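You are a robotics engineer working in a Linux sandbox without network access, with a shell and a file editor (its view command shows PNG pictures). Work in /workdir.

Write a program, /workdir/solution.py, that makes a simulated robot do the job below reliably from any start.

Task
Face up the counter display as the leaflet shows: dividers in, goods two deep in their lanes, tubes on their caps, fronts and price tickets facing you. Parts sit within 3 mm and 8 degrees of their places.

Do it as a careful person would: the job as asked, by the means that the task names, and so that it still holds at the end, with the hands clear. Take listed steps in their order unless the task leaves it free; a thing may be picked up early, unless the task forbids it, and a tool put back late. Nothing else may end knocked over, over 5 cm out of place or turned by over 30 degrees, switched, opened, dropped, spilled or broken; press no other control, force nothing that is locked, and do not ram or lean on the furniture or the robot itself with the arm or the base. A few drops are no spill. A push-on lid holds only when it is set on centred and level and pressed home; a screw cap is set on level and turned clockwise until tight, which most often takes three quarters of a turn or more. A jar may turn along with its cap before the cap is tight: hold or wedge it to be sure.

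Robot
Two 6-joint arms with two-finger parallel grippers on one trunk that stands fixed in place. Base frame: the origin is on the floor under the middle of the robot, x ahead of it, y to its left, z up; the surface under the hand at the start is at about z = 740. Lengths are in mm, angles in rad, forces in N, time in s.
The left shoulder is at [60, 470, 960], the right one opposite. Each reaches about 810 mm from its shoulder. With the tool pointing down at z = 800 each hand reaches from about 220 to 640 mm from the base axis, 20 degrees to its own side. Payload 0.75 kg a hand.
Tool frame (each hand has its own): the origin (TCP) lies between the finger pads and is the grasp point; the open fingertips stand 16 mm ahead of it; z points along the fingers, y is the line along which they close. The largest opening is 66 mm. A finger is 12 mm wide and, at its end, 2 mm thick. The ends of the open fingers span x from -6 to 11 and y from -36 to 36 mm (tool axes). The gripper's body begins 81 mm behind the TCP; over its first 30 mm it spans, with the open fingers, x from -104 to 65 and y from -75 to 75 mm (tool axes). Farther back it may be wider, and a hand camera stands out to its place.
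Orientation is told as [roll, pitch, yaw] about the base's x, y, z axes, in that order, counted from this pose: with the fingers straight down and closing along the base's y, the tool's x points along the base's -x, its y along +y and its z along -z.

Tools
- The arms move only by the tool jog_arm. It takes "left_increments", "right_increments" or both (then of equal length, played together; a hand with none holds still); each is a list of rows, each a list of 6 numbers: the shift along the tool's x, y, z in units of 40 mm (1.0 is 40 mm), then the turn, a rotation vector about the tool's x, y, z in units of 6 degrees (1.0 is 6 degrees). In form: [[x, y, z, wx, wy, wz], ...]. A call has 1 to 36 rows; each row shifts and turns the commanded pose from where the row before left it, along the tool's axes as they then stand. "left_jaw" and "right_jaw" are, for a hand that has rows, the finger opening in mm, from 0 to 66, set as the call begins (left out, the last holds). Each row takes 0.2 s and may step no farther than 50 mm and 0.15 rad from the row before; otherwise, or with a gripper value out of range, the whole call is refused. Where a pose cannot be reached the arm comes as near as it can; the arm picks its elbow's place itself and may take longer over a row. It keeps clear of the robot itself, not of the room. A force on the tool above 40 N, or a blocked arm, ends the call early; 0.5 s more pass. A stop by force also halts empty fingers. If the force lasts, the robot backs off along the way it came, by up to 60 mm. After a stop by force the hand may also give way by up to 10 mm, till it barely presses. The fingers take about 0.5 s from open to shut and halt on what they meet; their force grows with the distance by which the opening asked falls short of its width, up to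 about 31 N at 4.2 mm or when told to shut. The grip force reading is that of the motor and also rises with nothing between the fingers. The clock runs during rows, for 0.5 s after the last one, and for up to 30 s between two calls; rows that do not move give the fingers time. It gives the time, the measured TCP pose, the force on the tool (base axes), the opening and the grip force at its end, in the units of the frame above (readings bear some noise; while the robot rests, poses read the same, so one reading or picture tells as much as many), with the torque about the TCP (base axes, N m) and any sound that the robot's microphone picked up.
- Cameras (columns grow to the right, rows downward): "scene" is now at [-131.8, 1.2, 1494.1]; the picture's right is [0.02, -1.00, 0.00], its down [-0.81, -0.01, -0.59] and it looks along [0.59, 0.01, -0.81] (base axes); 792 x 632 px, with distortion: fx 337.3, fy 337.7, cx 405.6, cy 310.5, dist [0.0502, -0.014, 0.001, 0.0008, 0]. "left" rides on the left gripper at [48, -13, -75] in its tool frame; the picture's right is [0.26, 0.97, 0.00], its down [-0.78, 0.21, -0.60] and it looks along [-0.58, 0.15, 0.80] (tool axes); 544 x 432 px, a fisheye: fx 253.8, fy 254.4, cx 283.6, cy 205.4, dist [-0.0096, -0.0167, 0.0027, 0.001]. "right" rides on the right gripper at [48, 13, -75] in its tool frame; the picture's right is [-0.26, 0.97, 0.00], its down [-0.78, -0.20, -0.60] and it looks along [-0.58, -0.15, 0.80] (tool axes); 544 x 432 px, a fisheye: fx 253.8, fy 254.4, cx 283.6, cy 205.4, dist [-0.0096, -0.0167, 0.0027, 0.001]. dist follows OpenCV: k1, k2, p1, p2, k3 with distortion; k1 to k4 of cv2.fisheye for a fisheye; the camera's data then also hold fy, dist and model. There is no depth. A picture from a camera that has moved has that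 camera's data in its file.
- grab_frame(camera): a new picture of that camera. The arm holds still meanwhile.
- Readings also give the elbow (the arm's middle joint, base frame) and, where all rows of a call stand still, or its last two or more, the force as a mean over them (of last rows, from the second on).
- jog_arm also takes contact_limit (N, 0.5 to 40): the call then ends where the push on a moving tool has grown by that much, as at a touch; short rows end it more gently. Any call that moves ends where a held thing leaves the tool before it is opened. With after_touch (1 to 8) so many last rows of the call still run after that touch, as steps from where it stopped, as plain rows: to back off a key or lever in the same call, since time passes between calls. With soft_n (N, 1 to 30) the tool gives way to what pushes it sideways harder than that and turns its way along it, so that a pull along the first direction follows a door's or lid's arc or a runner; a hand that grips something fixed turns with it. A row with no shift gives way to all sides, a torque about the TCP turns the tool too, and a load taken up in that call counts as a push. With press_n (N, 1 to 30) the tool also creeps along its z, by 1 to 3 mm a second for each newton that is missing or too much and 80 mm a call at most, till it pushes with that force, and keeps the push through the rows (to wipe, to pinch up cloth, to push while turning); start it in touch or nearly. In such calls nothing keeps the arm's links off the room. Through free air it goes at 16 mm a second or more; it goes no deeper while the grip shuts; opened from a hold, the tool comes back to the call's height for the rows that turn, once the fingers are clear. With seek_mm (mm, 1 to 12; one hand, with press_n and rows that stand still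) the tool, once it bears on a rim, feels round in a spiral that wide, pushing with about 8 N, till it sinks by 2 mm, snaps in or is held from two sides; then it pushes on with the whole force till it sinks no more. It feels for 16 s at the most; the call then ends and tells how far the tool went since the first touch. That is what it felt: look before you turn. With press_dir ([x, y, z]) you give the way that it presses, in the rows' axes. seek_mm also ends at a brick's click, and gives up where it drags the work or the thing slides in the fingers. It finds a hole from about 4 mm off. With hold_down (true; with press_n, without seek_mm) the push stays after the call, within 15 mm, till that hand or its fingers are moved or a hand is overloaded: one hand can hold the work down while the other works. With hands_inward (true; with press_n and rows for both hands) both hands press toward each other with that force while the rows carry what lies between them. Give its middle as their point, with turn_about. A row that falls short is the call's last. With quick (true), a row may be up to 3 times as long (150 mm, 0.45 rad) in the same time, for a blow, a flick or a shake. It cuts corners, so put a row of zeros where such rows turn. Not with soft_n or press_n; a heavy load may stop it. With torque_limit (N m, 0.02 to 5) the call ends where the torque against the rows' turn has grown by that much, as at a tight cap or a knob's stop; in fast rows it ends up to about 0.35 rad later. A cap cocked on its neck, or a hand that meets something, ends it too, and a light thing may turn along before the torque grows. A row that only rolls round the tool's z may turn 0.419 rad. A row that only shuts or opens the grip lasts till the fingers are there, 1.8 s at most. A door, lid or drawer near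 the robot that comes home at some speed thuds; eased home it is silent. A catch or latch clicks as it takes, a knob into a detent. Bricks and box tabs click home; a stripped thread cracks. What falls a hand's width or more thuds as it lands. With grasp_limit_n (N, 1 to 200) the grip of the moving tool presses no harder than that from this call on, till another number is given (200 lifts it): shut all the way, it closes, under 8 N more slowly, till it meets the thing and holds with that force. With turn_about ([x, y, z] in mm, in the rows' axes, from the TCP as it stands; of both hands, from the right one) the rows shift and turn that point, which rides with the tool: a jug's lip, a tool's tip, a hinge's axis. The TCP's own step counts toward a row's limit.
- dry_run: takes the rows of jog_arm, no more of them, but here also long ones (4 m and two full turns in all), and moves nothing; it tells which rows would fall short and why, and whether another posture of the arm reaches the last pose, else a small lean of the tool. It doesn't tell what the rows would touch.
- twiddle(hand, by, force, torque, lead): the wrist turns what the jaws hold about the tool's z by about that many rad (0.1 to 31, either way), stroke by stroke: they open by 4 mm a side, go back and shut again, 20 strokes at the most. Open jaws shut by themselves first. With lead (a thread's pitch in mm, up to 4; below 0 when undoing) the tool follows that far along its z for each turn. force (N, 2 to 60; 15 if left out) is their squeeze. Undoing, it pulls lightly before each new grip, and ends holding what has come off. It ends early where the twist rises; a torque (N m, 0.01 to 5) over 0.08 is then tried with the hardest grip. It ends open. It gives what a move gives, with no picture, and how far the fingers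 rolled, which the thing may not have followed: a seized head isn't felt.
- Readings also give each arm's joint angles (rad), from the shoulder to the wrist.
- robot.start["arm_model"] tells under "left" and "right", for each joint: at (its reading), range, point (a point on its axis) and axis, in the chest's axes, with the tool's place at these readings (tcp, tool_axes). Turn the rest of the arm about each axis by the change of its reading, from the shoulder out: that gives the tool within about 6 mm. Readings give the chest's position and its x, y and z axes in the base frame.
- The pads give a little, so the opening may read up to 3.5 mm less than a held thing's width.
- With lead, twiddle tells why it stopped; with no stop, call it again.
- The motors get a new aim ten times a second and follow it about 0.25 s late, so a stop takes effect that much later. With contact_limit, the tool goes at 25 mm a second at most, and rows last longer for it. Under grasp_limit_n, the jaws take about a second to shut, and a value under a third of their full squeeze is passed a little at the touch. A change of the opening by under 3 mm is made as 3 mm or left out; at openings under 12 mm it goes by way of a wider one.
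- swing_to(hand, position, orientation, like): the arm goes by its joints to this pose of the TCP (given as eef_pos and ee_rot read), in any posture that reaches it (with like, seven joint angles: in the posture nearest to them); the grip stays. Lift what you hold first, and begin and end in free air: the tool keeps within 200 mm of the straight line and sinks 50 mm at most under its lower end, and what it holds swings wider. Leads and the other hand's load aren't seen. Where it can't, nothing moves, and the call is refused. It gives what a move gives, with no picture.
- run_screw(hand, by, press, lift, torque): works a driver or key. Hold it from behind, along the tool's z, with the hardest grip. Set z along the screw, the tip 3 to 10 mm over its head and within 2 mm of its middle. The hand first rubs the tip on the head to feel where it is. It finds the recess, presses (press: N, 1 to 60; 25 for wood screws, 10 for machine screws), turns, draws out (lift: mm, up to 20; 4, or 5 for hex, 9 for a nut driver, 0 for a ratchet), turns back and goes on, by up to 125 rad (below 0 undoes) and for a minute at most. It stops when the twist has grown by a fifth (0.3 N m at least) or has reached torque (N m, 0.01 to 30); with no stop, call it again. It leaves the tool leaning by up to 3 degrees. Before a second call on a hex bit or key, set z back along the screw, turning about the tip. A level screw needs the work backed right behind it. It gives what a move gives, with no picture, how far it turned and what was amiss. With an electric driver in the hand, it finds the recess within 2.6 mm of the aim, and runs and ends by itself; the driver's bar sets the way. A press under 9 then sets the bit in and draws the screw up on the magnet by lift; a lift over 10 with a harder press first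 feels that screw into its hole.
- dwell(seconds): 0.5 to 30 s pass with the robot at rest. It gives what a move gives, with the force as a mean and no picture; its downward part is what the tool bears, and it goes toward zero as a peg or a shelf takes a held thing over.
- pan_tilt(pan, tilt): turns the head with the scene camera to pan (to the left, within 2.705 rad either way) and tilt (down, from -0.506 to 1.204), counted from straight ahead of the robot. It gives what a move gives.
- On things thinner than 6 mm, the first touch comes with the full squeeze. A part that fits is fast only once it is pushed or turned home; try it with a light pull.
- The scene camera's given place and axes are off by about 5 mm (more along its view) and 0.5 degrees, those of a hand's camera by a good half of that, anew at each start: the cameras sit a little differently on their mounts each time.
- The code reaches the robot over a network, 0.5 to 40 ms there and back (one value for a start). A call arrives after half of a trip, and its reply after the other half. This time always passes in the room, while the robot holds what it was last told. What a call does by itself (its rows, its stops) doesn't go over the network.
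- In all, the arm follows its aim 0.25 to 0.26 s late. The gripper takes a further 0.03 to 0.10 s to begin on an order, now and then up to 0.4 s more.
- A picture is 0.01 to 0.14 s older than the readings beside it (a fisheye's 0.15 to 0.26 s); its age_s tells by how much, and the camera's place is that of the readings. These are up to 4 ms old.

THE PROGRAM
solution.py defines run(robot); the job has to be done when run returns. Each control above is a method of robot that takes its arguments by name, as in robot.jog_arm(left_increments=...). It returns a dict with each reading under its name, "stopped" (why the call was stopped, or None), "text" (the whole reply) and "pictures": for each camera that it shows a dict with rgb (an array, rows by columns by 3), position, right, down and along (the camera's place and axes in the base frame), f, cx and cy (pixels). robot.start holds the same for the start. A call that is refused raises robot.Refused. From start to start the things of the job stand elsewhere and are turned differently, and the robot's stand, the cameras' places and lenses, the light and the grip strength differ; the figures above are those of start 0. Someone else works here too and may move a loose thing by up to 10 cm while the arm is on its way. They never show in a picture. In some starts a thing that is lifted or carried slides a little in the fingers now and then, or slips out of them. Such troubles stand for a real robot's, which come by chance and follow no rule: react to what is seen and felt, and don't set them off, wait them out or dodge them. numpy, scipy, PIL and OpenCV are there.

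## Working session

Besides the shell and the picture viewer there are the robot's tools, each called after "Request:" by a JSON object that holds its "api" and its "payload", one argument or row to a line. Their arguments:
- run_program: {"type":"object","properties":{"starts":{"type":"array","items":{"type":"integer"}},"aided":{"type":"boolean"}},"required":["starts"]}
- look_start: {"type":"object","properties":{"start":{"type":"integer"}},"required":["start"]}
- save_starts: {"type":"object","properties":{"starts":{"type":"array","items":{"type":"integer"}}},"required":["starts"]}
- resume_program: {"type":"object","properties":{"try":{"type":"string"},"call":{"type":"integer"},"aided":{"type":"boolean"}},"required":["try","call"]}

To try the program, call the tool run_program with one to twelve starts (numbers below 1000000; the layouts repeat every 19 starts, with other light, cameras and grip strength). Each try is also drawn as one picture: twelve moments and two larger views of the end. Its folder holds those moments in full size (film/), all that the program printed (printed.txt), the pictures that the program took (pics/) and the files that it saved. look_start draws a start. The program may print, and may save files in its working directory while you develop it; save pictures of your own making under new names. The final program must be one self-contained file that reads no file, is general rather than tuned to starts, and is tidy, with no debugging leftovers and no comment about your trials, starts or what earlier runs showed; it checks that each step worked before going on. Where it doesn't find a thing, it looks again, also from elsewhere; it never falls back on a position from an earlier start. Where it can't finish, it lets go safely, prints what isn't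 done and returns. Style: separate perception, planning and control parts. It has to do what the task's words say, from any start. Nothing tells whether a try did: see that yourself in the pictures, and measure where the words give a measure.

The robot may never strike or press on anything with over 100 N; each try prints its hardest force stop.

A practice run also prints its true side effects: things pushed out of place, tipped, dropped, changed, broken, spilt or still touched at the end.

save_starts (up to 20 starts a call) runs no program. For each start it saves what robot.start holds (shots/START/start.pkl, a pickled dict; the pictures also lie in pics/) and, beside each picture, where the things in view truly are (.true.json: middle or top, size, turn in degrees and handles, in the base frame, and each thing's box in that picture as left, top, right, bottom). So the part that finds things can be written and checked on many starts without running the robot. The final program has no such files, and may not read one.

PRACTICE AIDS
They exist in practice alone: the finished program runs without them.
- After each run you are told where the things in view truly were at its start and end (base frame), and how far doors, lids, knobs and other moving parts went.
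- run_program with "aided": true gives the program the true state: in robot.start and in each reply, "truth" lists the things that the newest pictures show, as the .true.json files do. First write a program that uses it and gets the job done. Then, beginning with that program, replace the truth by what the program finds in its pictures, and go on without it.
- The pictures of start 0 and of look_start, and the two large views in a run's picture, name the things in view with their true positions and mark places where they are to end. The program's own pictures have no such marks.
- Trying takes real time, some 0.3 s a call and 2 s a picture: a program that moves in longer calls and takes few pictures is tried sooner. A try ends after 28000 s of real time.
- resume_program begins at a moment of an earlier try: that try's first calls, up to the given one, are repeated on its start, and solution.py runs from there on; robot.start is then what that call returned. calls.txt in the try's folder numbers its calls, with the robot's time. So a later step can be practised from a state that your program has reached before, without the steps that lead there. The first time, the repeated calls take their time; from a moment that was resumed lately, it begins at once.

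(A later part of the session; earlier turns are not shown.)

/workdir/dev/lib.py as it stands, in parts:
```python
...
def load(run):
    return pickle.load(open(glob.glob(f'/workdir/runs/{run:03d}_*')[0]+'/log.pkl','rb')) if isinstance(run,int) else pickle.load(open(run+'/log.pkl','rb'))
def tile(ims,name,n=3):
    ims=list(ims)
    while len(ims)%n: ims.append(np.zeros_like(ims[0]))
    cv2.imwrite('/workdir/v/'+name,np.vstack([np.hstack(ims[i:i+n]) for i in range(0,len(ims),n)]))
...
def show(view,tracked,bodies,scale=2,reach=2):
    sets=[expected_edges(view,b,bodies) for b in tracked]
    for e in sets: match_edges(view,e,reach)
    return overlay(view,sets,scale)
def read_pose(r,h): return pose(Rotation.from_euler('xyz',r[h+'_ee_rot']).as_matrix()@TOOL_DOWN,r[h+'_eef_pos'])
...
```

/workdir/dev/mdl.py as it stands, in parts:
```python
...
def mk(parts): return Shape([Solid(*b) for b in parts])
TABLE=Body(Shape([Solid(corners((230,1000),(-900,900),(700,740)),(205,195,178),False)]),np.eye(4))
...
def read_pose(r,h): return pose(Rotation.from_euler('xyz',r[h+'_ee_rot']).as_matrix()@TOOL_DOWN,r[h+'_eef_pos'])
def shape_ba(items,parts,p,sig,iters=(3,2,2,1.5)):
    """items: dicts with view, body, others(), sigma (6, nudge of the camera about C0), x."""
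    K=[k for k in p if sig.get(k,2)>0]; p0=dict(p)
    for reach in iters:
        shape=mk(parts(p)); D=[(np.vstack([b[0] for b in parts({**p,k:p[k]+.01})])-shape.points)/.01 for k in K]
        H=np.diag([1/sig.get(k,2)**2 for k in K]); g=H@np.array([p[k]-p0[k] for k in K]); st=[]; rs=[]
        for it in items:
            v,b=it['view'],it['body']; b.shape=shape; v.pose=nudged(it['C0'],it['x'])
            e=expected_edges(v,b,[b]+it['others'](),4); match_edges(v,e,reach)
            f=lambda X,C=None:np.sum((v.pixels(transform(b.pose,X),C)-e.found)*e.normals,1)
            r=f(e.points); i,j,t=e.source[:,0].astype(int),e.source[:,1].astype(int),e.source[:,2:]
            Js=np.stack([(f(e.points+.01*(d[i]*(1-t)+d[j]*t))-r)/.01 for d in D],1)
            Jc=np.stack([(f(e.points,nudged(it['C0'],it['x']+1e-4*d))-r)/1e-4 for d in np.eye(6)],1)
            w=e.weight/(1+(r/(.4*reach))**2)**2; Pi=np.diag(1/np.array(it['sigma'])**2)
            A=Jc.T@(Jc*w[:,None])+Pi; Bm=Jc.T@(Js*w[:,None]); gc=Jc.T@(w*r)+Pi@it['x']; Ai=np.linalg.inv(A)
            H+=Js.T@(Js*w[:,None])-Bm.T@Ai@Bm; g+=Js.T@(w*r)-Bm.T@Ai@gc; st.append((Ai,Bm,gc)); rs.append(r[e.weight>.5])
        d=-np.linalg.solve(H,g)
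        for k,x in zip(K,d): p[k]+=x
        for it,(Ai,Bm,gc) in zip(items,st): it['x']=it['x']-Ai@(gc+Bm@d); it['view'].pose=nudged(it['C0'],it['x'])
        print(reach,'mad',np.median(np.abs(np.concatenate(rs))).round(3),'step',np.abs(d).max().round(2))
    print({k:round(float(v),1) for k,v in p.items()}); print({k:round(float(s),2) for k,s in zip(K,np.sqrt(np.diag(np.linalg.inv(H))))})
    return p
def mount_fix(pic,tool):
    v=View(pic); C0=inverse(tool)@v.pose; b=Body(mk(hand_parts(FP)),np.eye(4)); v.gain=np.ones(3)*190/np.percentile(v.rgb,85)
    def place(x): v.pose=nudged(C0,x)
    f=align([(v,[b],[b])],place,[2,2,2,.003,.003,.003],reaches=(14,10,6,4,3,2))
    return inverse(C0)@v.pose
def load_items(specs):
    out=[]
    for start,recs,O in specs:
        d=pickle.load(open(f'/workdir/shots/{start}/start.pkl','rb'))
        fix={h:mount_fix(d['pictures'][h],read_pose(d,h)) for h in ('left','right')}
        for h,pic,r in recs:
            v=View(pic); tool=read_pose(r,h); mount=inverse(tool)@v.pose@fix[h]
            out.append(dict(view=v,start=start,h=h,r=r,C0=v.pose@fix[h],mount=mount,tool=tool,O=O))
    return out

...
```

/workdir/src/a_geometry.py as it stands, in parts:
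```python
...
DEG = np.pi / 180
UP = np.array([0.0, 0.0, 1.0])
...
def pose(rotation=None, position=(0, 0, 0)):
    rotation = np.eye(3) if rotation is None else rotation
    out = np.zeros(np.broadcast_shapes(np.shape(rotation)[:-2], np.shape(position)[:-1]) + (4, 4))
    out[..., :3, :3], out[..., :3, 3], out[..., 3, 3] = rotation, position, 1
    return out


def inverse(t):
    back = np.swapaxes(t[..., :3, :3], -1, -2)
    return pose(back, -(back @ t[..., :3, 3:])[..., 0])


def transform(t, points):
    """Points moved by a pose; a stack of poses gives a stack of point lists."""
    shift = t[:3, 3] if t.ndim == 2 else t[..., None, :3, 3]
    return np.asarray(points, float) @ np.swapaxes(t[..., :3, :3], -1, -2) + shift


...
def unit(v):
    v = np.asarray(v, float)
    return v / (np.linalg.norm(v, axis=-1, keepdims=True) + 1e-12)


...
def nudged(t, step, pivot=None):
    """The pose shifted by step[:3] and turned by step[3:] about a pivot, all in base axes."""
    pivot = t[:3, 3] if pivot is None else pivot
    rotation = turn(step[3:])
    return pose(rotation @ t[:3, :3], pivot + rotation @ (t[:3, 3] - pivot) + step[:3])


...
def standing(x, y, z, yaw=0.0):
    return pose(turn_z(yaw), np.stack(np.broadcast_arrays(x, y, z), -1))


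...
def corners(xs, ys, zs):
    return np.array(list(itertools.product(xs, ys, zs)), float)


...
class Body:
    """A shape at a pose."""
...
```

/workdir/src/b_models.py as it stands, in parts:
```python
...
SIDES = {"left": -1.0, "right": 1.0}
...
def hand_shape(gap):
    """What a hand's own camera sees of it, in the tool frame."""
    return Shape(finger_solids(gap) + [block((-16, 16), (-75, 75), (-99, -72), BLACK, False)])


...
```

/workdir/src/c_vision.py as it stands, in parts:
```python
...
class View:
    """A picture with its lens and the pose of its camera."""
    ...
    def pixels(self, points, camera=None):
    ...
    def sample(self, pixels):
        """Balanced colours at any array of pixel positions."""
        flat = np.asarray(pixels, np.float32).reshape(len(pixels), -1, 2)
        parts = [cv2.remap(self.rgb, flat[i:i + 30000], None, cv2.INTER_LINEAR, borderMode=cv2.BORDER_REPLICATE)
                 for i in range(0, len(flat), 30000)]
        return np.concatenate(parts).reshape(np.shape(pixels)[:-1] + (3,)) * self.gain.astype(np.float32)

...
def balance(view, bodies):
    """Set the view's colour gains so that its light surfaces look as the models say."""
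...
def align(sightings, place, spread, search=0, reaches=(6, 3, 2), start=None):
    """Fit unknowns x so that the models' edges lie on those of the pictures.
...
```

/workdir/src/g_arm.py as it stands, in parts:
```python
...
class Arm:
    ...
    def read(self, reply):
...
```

View /workdir/v/a.png

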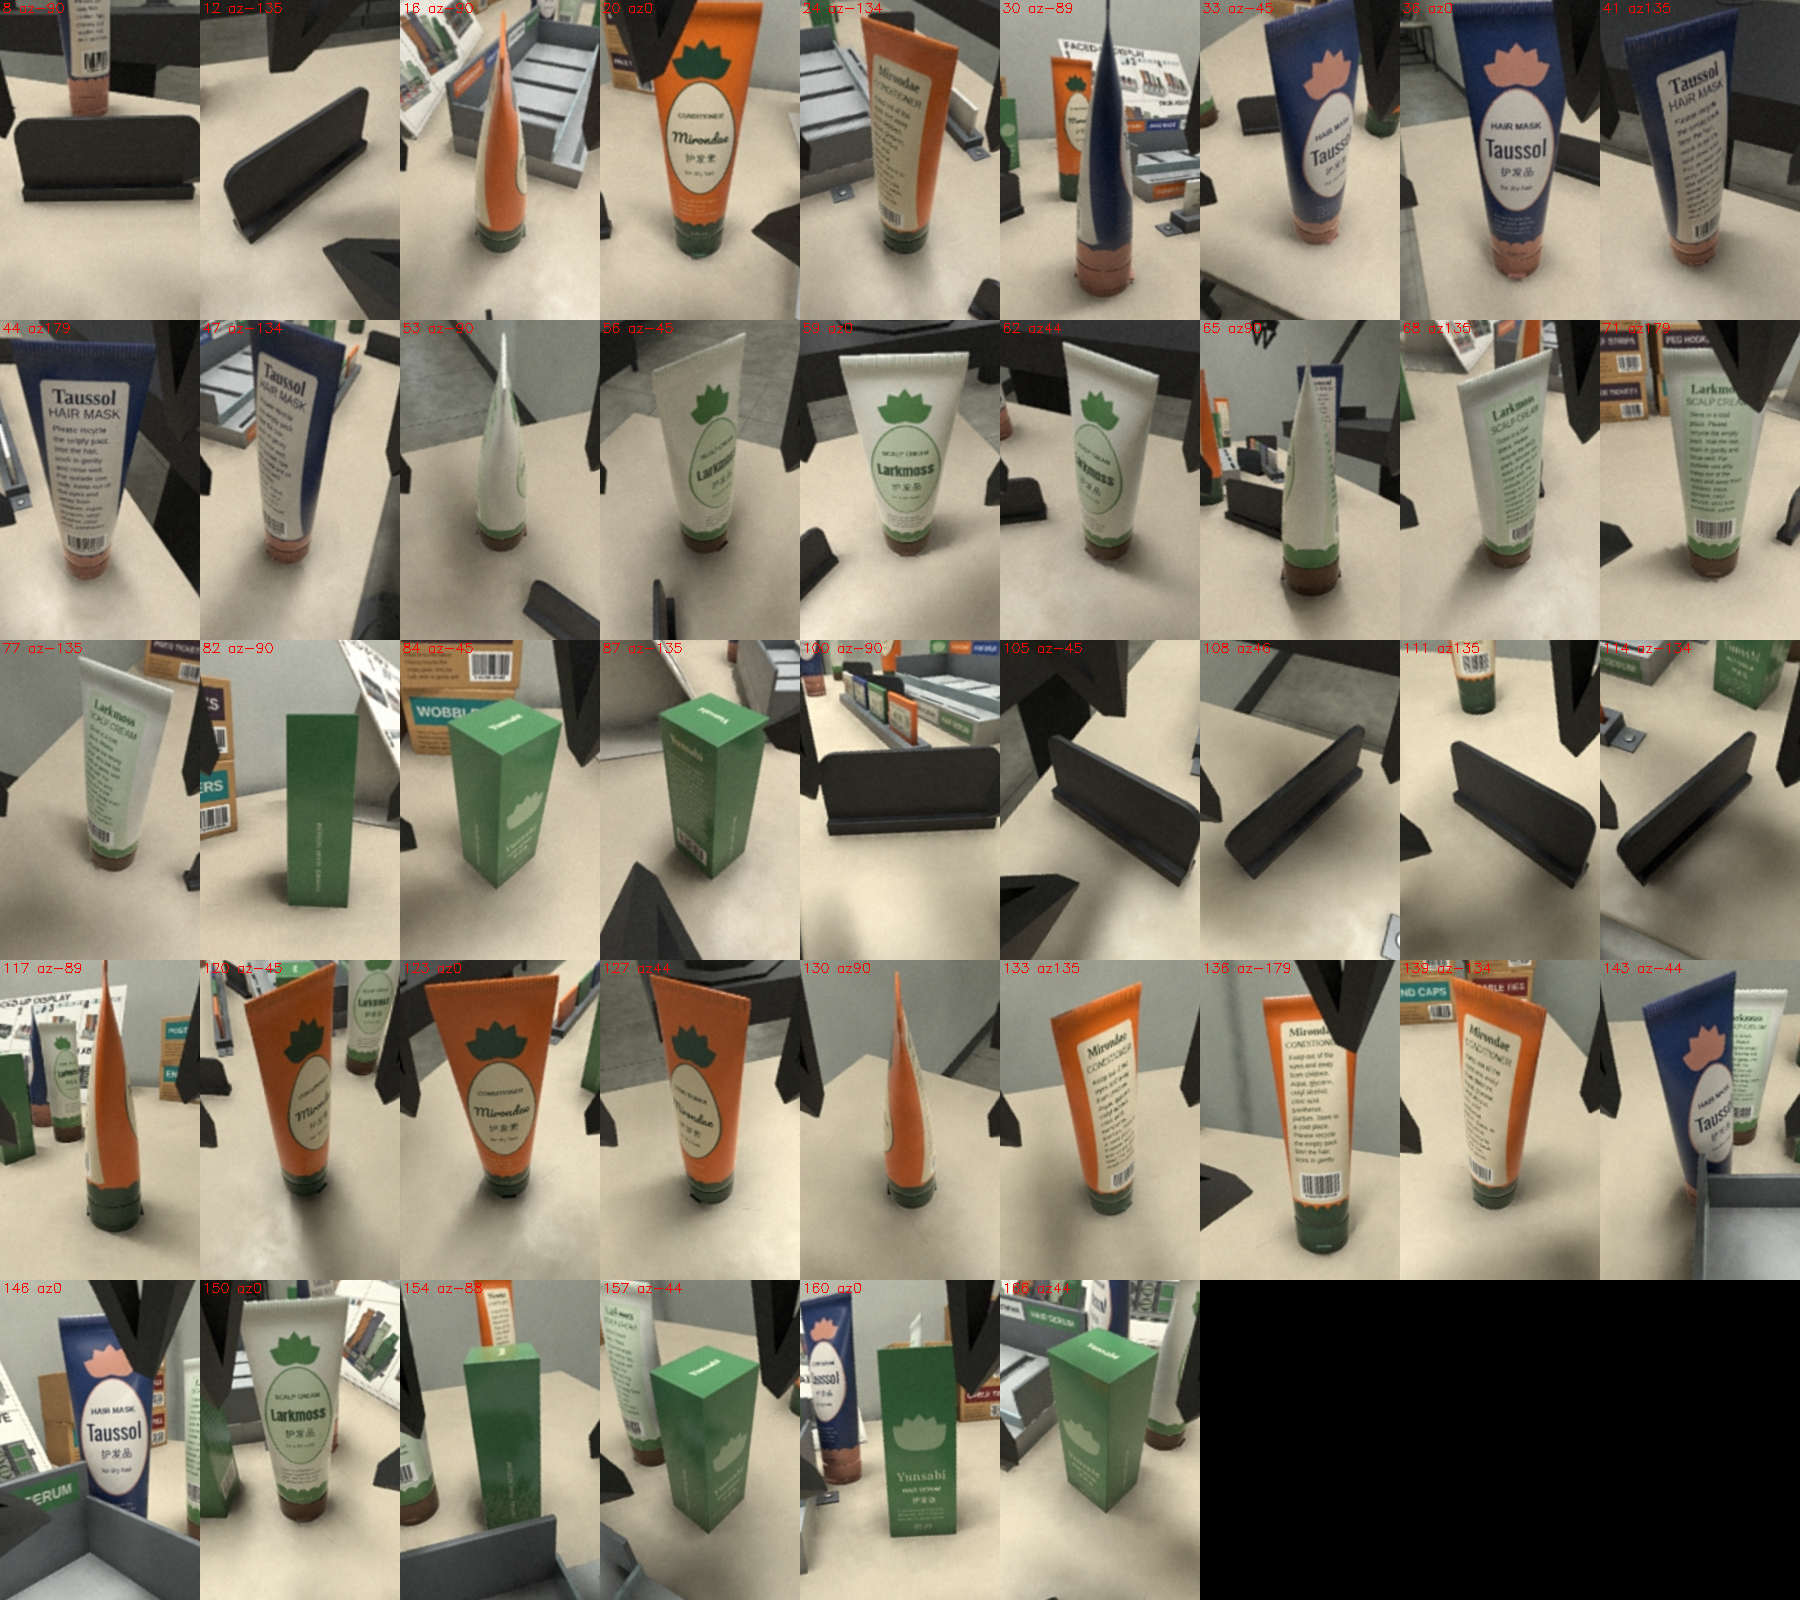

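View /workdir/v/b.png

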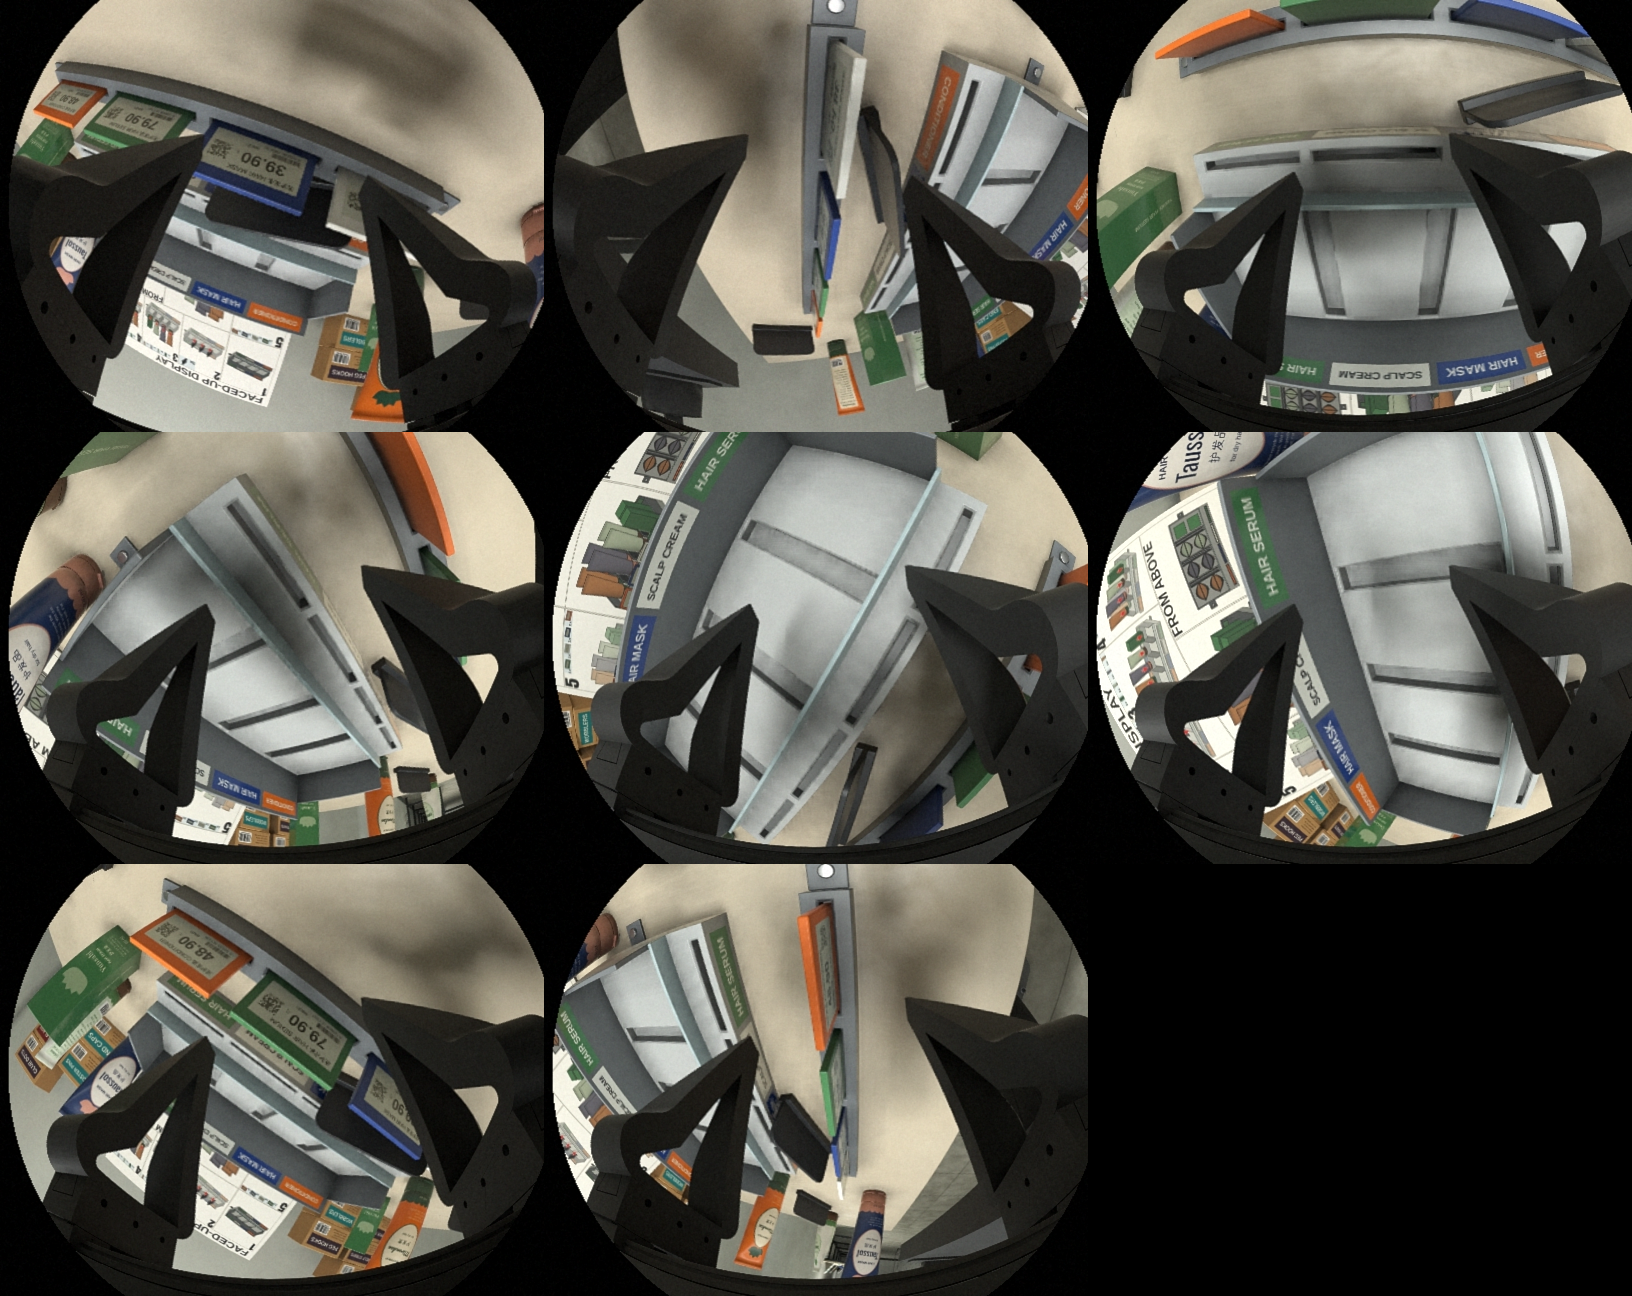

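```bash
cd /workdir/dev; cat > ba.py <<'E'
exec(open('lib.py').read())
_s=open('mdl.py').read(); exec(_s[_s.index('GREY='):_s.index('FP=dict')]); exec(_s[_s.index('def shape_ba'):_s.index('def mount_fix')])
def mount_fix(pic,tool):
    v=View(pic); C0=inverse(tool)@v.pose; b=Body(hand_shape(66),np.eye(4)); v.gain=np.ones(3)*190/np.percentile(v.rgb,85)
    def place(x): v.pose=nudged(C0,x)
    f=align([(v,[b],[b])],place,[2,2,2,.003,.003,.003],reaches=(14,10,6,4,3,2))
    return inverse(C0)@v.pose
def items_of(run):
    L=load(run); d=L['start']; fix={h:mount_fix(d['pictures'][h],read_pose(d,h)) for h in SIDES}; out=[]
    for n in L['notes']:
        if n['kind']!='pic': continue
        h=n['hand']; v=View(L['log'][n['call']-1]['reply']['pictures'][h]); C0=v.pose@fix[h]
        out.append(dict(view=v,h=h,n=n,tag=n['tag'],C0=C0,tool=n['reading'],mount=inverse(n['reading'])@C0,call=n['call'],q=n['q']))
    return out
def track(it,shape,P,search=24,extra=()):
    v=it['view']; b=it['body']=Body(shape,P); hand=Body(hand_shape(66),it['tool'])
    def others(): hand.pose=v.pose@inverse(it['mount']); return [hand,TABLE,*extra]
    it['others']=others
    def place(x): v.pose=nudged(it['C0'],x); others()
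    it['sigma']=[8,8,8,.03,.03,.03]; place(np.zeros(6)); balance(v,[b]+others())
    f=align([(v,[b],[b]+others())],place,it['sigma'],search=search,reaches=(8,6,4,3,2,2)); it['x']=f.x; it['fit']=f; it['sup']=f.support[b]
    it['true']=v.pose@inverse(it['mount'])
def crop(it,scale=1.6,size=(400,520)):
    v=it['view']; b=it['body']; im=show(v,[b],[b]+it['others'](),2)
    eye=v.pose[:3,3]; z=unit(transform(b.pose,b.shape.centre)-eye); x=unit(np.cross(z,UP)); y=np.cross(z,x); f=size[1]/2/np.tan(33*DEG)
    u,w=np.meshgrid(np.arange(size[0])-size[0]/2,np.arange(size[1])-size[1]/2)
    px=(v.pixels(eye+u[...,None]*x+w[...,None]*y+f*z)+.5)*2-.5
    im=cv2.remap(im,px.astype(np.float32),None,cv2.INTER_LINEAR); cv2.putText(im,'%d %.2f'%(it['call'],it['sup']),(2,14),0,.5,(0,0,255)); return im
E
cat > ba_t.py <<'E'
exec(open('ba.py').read())
IT=items_of(6); TS=[0,.15,.3,.45,.6,.75,.88,1]
COL={'orange tube':((330,150,70),(70,105,70),(70,105,70),190,67),'navy tube':((60,75,140),(270,160,130),(290,170,140),200,70),'white tube':((285,290,265),(130,90,65),(130,200,115),170,66)}
res={}; ims=[]
for name,(cb,cc,cw,H,W) in COL.items():
    def parts(p):
        an=np.arange(24)*np.pi/12
        ring=lambda z,a,b:np.c_[b*np.cos(an),a*np.sin(an),z+0*an]
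        R=[ring(p['hc']+t*(H-p['cr']-p['hc']),p['a%d'%i],p['b%d'%i]) for i,t in enumerate(TS)]
        paint=lambda X:np.where(X[:,2:]<p['hc']+11,cw,cb)
        return [(np.vstack([ring(0,p['r0'],p['r0']),ring(p['hc'],p['r1'],p['r1'])]),cc,True)]+[(np.vstack(R[i:i+2]),paint,True) for i in range(len(R)-1)]+[(corners((-p['t'],p['t']),(-p['w'],p['w']),(H-p['cr'],H)),cb,True)]
    p=dict(hc=22,cr=10,r0=20.5,r1=20.5,t=1,w=W/2)
    for i,t in enumerate(TS): p['a%d'%i]=21.5+t*(W/2-21.5); p['b%d'%i]=1+20.5*(1-t**1.6)
    its=[it for it in IT if it['tag']!='tray' and it['tag']['name']==name and it['call'] not in (143,146)]
    for it in its: t=it['tag']; track(it,mk(parts(p)),standing(*t['centre'][:2],740,(t['yaw']+90)*DEG))
    print(name,[round(i['sup'],2) for i in its])
    p=shape_ba(its,parts,p,dict(cr=0.01,hc=3),iters=(4,3,3,2,2,1.5,1.5)); res[name]=(p,[(it['call'],it['view'].pose,it['body'].pose) for it in its])
    ims+=[crop(it) for it in its[:5]]
pickle.dump(res,open('tubes.pkl','wb')); tile(ims,'a.png',5)
E
time OMP_NUM_THREADS=1 python3 ba_t.py
```

```text
orange tube [np.float64(0.5), np.float64(0.91), np.float64(0.47), np.float64(0.46), np.float64(0.47), np.float64(0.75), np.float64(0.53), np.float64(0.36), np.float64(0.42), np.float64(0.79), np.float64(0.45)]
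4 mad 0.347 step 1.88
3 mad 0.328 step 1.05
3 mad 0.302 step 0.63
2 mad 0.289 step 0.23
2 mad 0.277 step 0.34
1.5 mad 0.232 step 0.67
1.5 mad 0.216 step 0.34
{'hc': 19.2, 'cr': 10.0, 'r0': 20.6, 'r1': 22.2, 't': 1.2, 'w': 32.5, 'a0': 22.2, 'b0': 22.0, 'a1': 22.6, 'b1': 21.1, 'a2': 24.7, 'b2': 20.0, 'a3': 26.7, 'b3': 16.4, 'a4': 28.3, 'b4': 13.2, 'a5': 30.1, 'b5': 8.4, 'a6': 31.6, 'b6': 4.4, 'a7': 32.8, 'b7': 0.6}
{'hc': 0.9, 'cr': 0.01, 'r0': 0.38, 'r1': 0.25, 't': 0.11, 'w': 0.3, 'a0': 0.37, 'b0': 0.4, 'a1': 0.29, 'b1': 0.44, 'a2': 0.23, 'b2': 0.32, 'a3': 0.2, 'b3': 0.59, 'a4': 0.2, 'b4': 0.43, 'a5': 0.22, 'b5': 0.33, 'a6': 0.25, 'b6': 0.36, 'a7': 0.3, 'b7': 1.07}
navy tube [np.float64(0.5), np.float64(0.64), np.float64(0.74), np.float64(0.42), np.float64(0.56), np.float64(0.6)]
4 mad 0.325 step 1.22
3 mad 0.316 step 0.76
3 mad 0.285 step 0.57
2 mad 0.249 step 0.98
2 mad 0.253 step 0.58
1.5 mad 0.2 step 1.03
1.5 mad 0.198 step 0.12
{'hc': 24.9, 'cr': 10.0, 'r0': 21.5, 'r1': 21.9, 't': 0.7, 'w': 34.6, 'a0': 21.0, 'b0': 21.8, 'a1': 23.4, 'b1': 21.9, 'a2': 25.6, 'b2': 20.2, 'a3': 27.5, 'b3': 18.0, 'a4': 29.6, 'b4': 11.3, 'a5': 31.4, 'b5': 9.5, 'a6': 33.1, 'b6': 5.2, 'a7': 34.7, 'b7': 0.9}
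{'hc': 1.1, 'cr': 0.01, 'r0': 0.43, 'r1': 0.31, 't': 0.19, 'w': 0.49, 'a0': 0.63, 'b0': 0.38, 'a1': 0.35, 'b1': 0.33, 'a2': 0.3, 'b2': 0.56, 'a3': 0.32, 'b3': 0.74, 'a4': 0.34, 'b4': 0.4, 'a5': 0.38, 'b5': 0.42, 'a6': 0.43, 'b6': 0.38, 'a7': 0.49, 'b7': 0.72}
white tube [np.float64(0.57), np.float64(0.5), np.float64(0.63), np.float64(0.6), np.float64(0.52), np.float64(0.63), np.float64(0.71), np.float64(0.7), np.float64(0.68)]
4 mad 0.467 step 2.11
3 mad 0.332 step 0.54
3 mad 0.292 step 0.55
2 mad 0.258 step 0.25
2 mad 0.223 step 0.25
1.5 mad 0.205 step 0.11
1.5 mad 0.203 step 0.1
{'hc': 23.9, 'cr': 10.0, 'r0': 21.5, 'r1': 22.1, 't': 1.7, 'w': 32.7, 'a0': 22.2, 'b0': 22.1, 'a1': 23.2, 'b1': 21.6, 'a2': 24.9, 'b2': 20.3, 'a3': 27.0, 'b3': 18.2, 'a4': 28.6, 'b4': 14.8, 'a5': 30.2, 'b5': 11.2, 'a6': 31.9, 'b6': 6.1, 'a7': 33.2, 'b7': 1.8}
{'hc': 0.53, 'cr': 0.01, 'r0': 0.31, 'r1': 0.2, 't': 0.1, 'w': 0.32, 'a0': 0.25, 'b0': 0.25, 'a1': 0.29, 'b1': 0.29, 'a2': 0.25, 'b2': 0.31, 'a3': 0.24, 'b3': 0.3, 'a4': 0.24, 'b4': 0.34, 'a5': 0.25, 'b5': 0.25, 'a6': 0.29, 'b6': 0.27, 'a7': 0.34, 'b7': 0.36}
real	0m4.636s
user	0m3.751s
sys	0m0.879s
```

View /workdir/v/a.png

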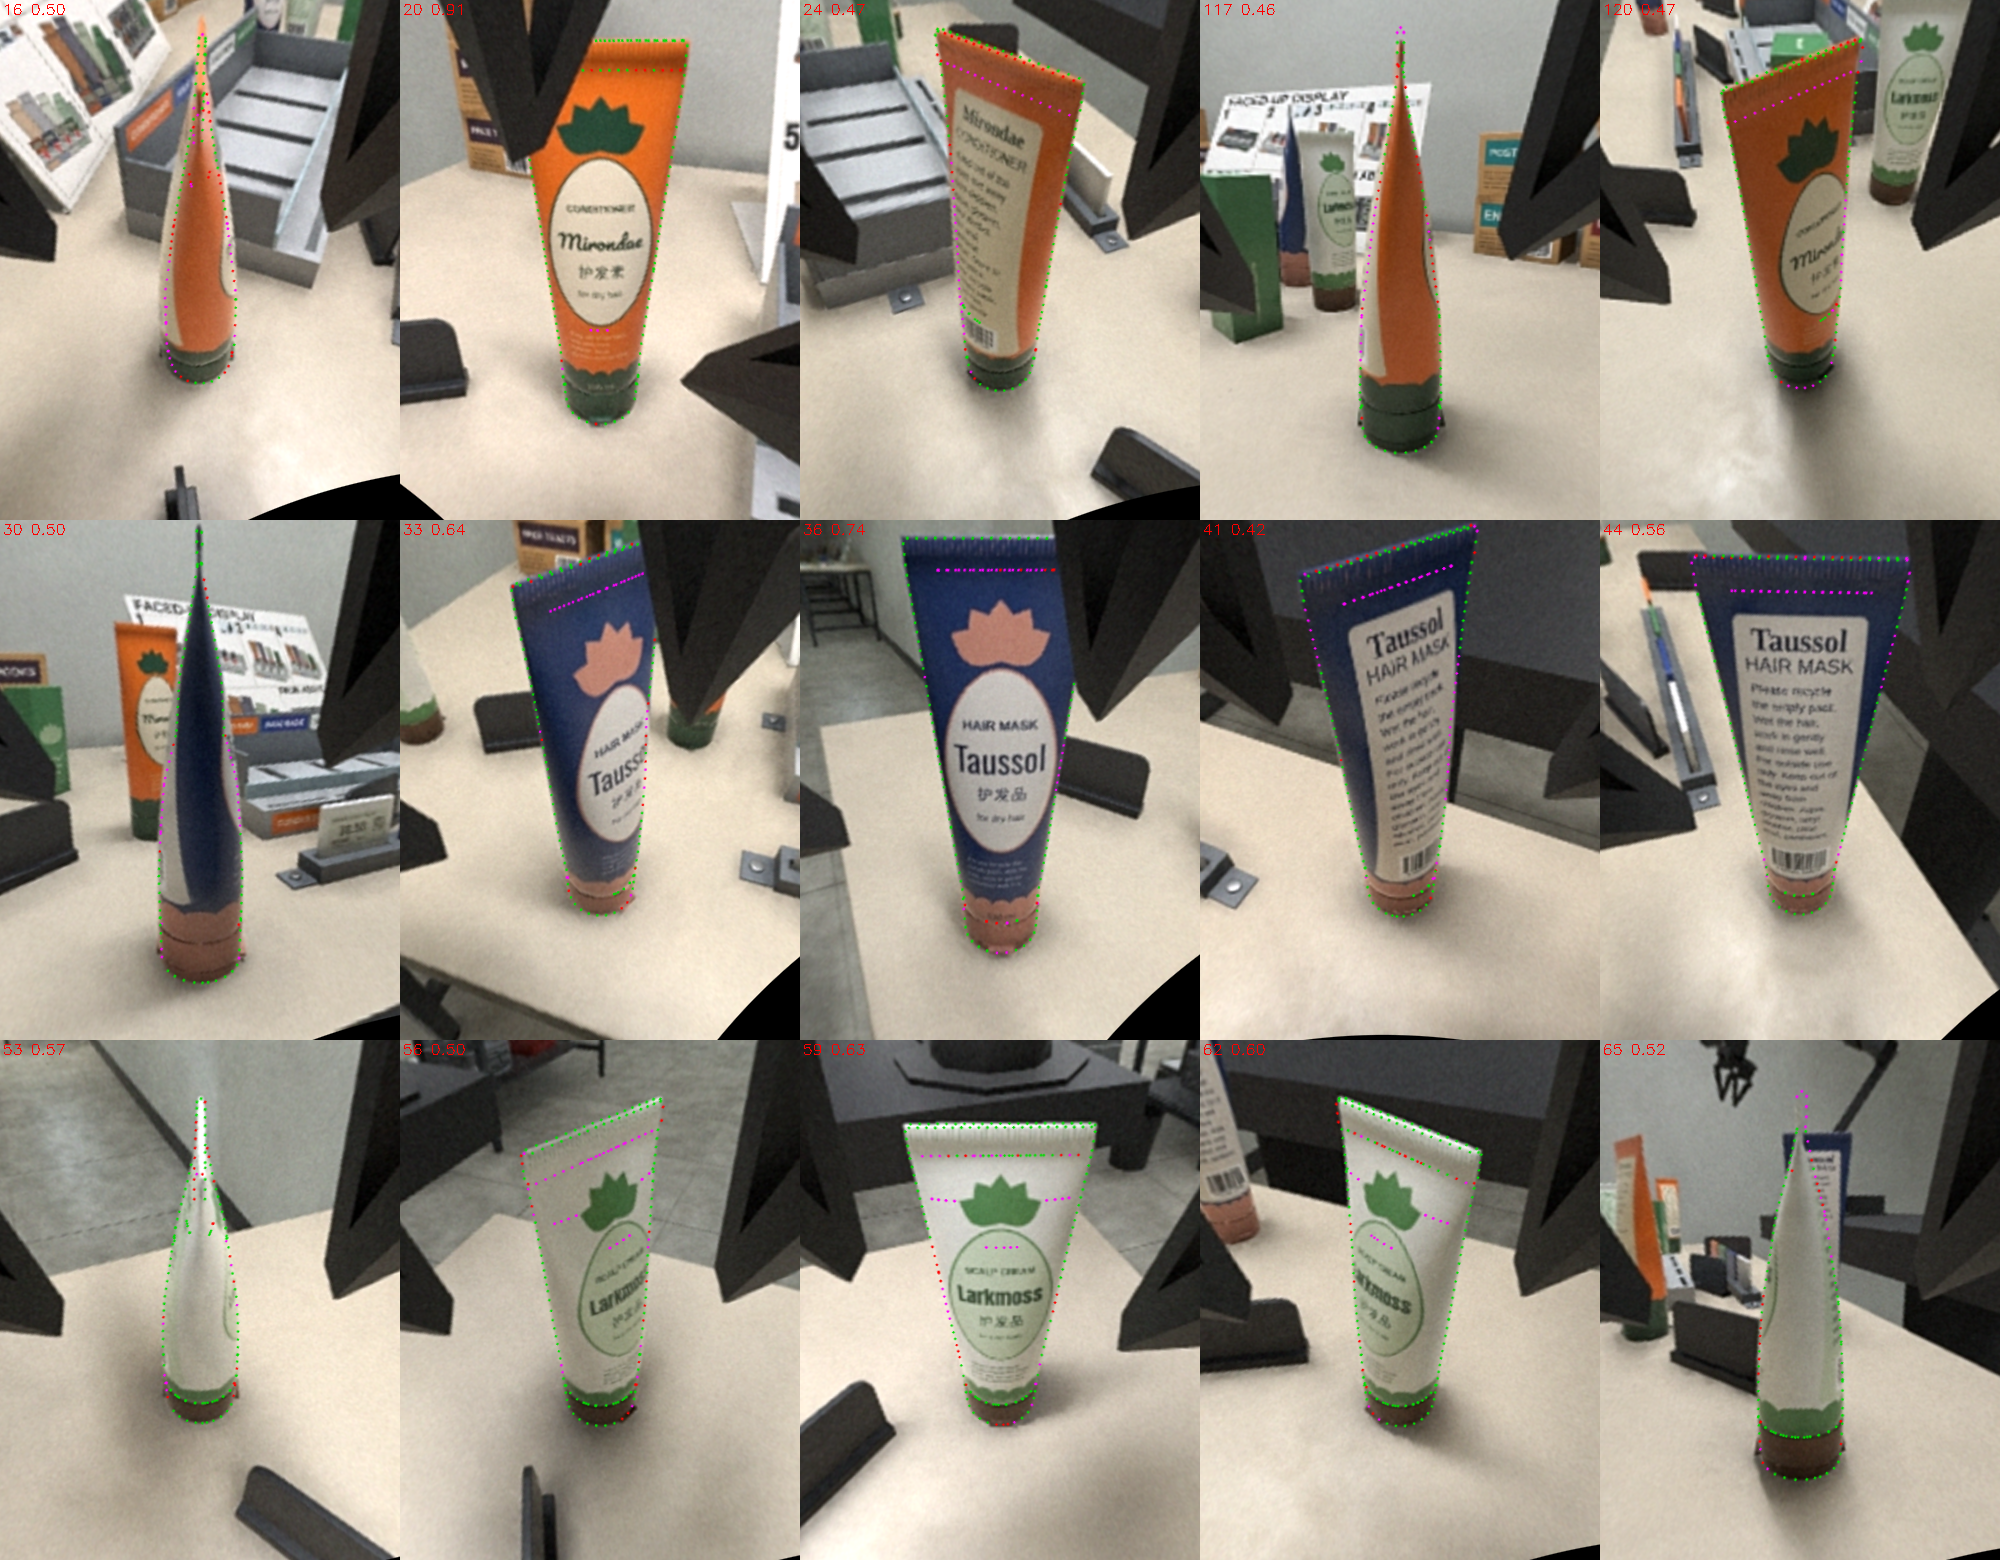

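```bash
cd /workdir/dev; cat > unwrap.py <<'E'
exec(open('ba.py').read())
IT={it['call']:it for it in items_of(6) if it['tag']!='tray'}
res=pickle.load(open('tubes.pkl','rb')); ims=[]
for name,H,W,calls in (('orange tube',190,67,(20,136)),('navy tube',200,70,(36,44)),('white tube',170,66,(150,71))):
    D={c:(C,P) for c,C,P in res[name][1]}
    for c,ph0 in zip(calls,(0,180)):
        v=IT[c]['view']; v.pose,P=D[c]; balance(v,[TABLE]); s=4
        Y,Z=np.meshgrid(np.arange(38,-38,-1/s),np.arange(205,0,-1/s)); t=np.clip((Z-24)/(H-34),0,1)
        a=22+(W/2-22)*t; b=22-20.8*t*t; sg=1 if ph0==0 else -1
        X=np.stack([-sg*b*np.sqrt(np.clip(1-(Y/a)**2,0,1)),sg*Y,Z],-1)
        raw=v.sample(v.pixels(transform(P,X))); im=np.clip(raw[:,:,::-1]*(np.abs(Y)<a)[...,None],0,255).astype(np.uint8).copy()
        for z in range(0,205,10):
            y=int((205-z)*s); im[y,::6]=(255,255,0); cv2.putText(im,str(z),(0,y),0,.4,(0,255,255))
        for u in range(-30,31,10): im[::6,int((38-u)*s)]=(255,255,0)
        ims.append(im)
        at=lambda y,z:raw[int((205-z)*s)-6:int((205-z)*s)+6,int((38-y)*s)-6:int((38-y)*s)+6].mean((0,1)).round()
        print(name,c,'body',at(0,H-16),'cap',at(8,14),'band',at(12,28),'label',at(0,.6*H),at(0,.5*H),'leaf',at(0,.74*H),'bar',at(0,44))
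tile(ims,'a.png',6)
E
OMP_NUM_THREADS=1 python3 unwrap.py
```

```text
Traceback (most recent call last):
  File "/workdir/dev/unwrap.py", line 13, in <module>
    y=int((205-z)*s); im[y,::6]=(255,255,0); cv2.putText(im,str(z),(0,y),0,.4,(0,255,255))
                      ~~^^^^^^^
IndexError: index 820 is out of bounds for axis 0 with size 820
```

View /workdir/v/a.png

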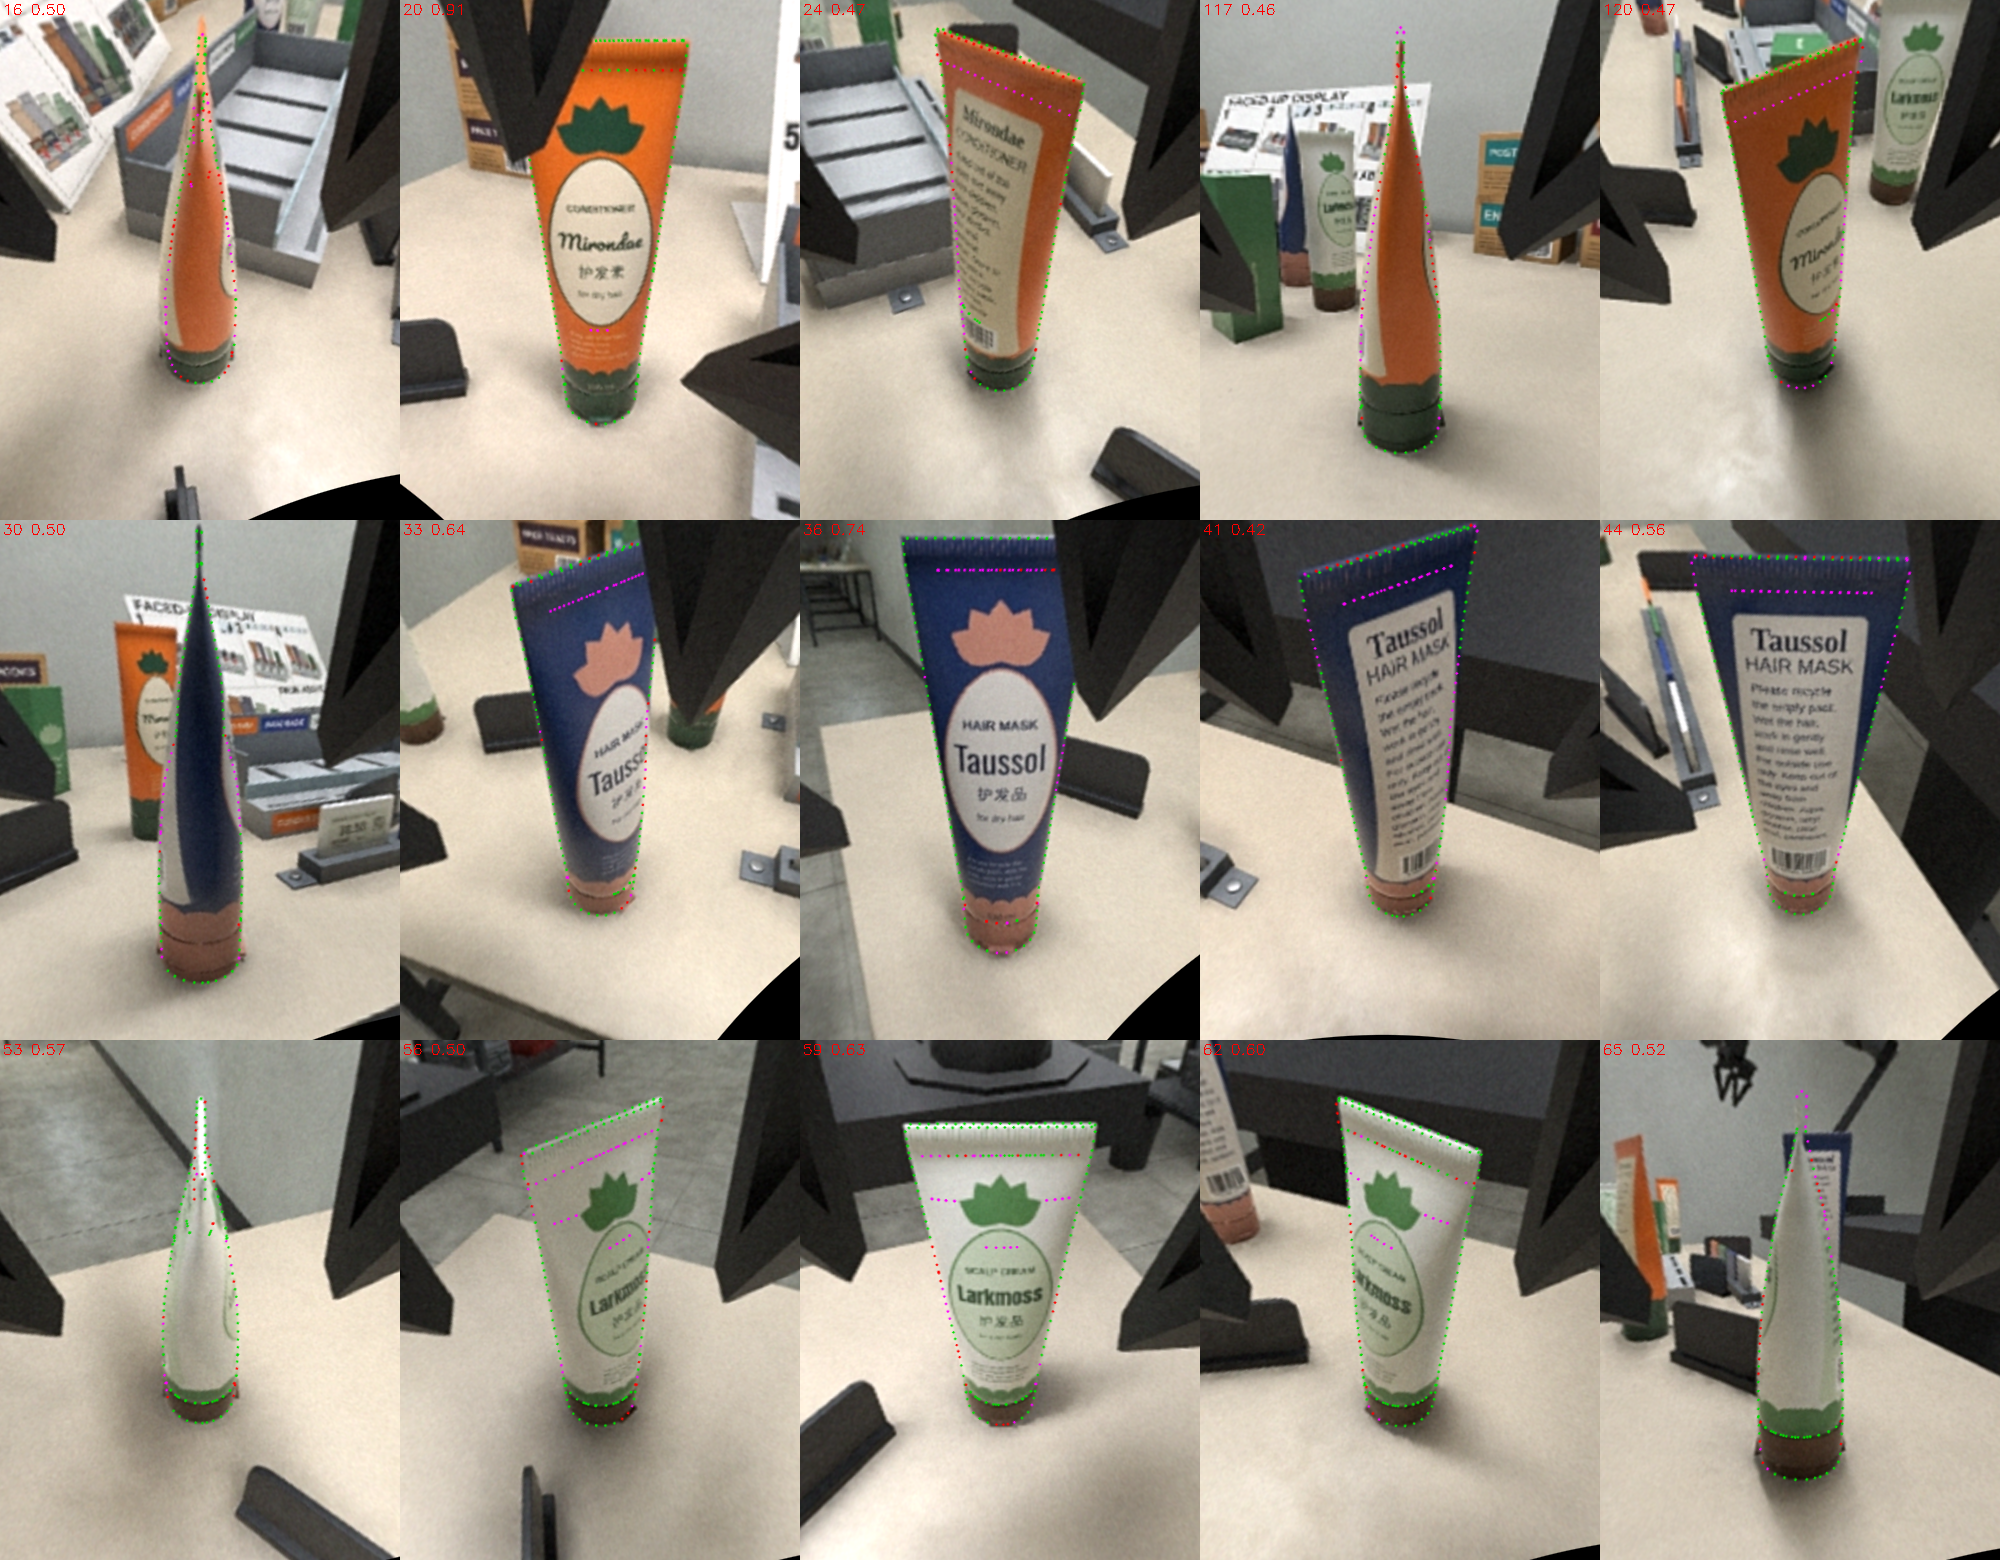

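```bash
cd /workdir/dev; sed -i 's/range(0,205,10)/range(10,205,10)/' unwrap.py; OMP_NUM_THREADS=1 python3 unwrap.py
```

```text
orange tube 20 body [242. 114.  35.] cap [65. 72. 57.] band [93. 94. 79.] label [215. 203. 180.] [190. 178. 157.] leaf [246. 230. 205.] bar [188.  98.  49.]
orange tube 136 body [235. 175. 135.] cap [58. 71. 56.] band [63. 70. 57.] label [181. 173. 152.] [166. 160. 138.] leaf [220. 210. 188.] bar [193. 154. 118.]
navy tube 36 body [33. 48. 84.] cap [109.  74.  60.] band [117.  86.  71.] label [109. 108. 111.] [142. 139. 137.] leaf [199. 195. 188.] bar [59. 56. 70.]
navy tube 44 body [55. 61. 76.] cap [107.  79.  65.] band [150. 121. 100.] label [151. 149. 138.] [156. 152. 139.] leaf [148. 145. 138.] bar [126. 113. 102.]
white tube 150 body [175. 176. 167.] cap [72. 57. 43.] band [ 92. 108.  75.] label [76. 91. 72.] [133. 142. 117.] leaf [168. 178. 156.] bar [167. 162. 143.]
white tube 71 body [171. 181. 166.] cap [73. 55. 43.] band [77. 96. 65.] label [130. 142. 120.] [117. 129. 108.] leaf [152. 164. 146.] bar [152. 148. 138.]
```

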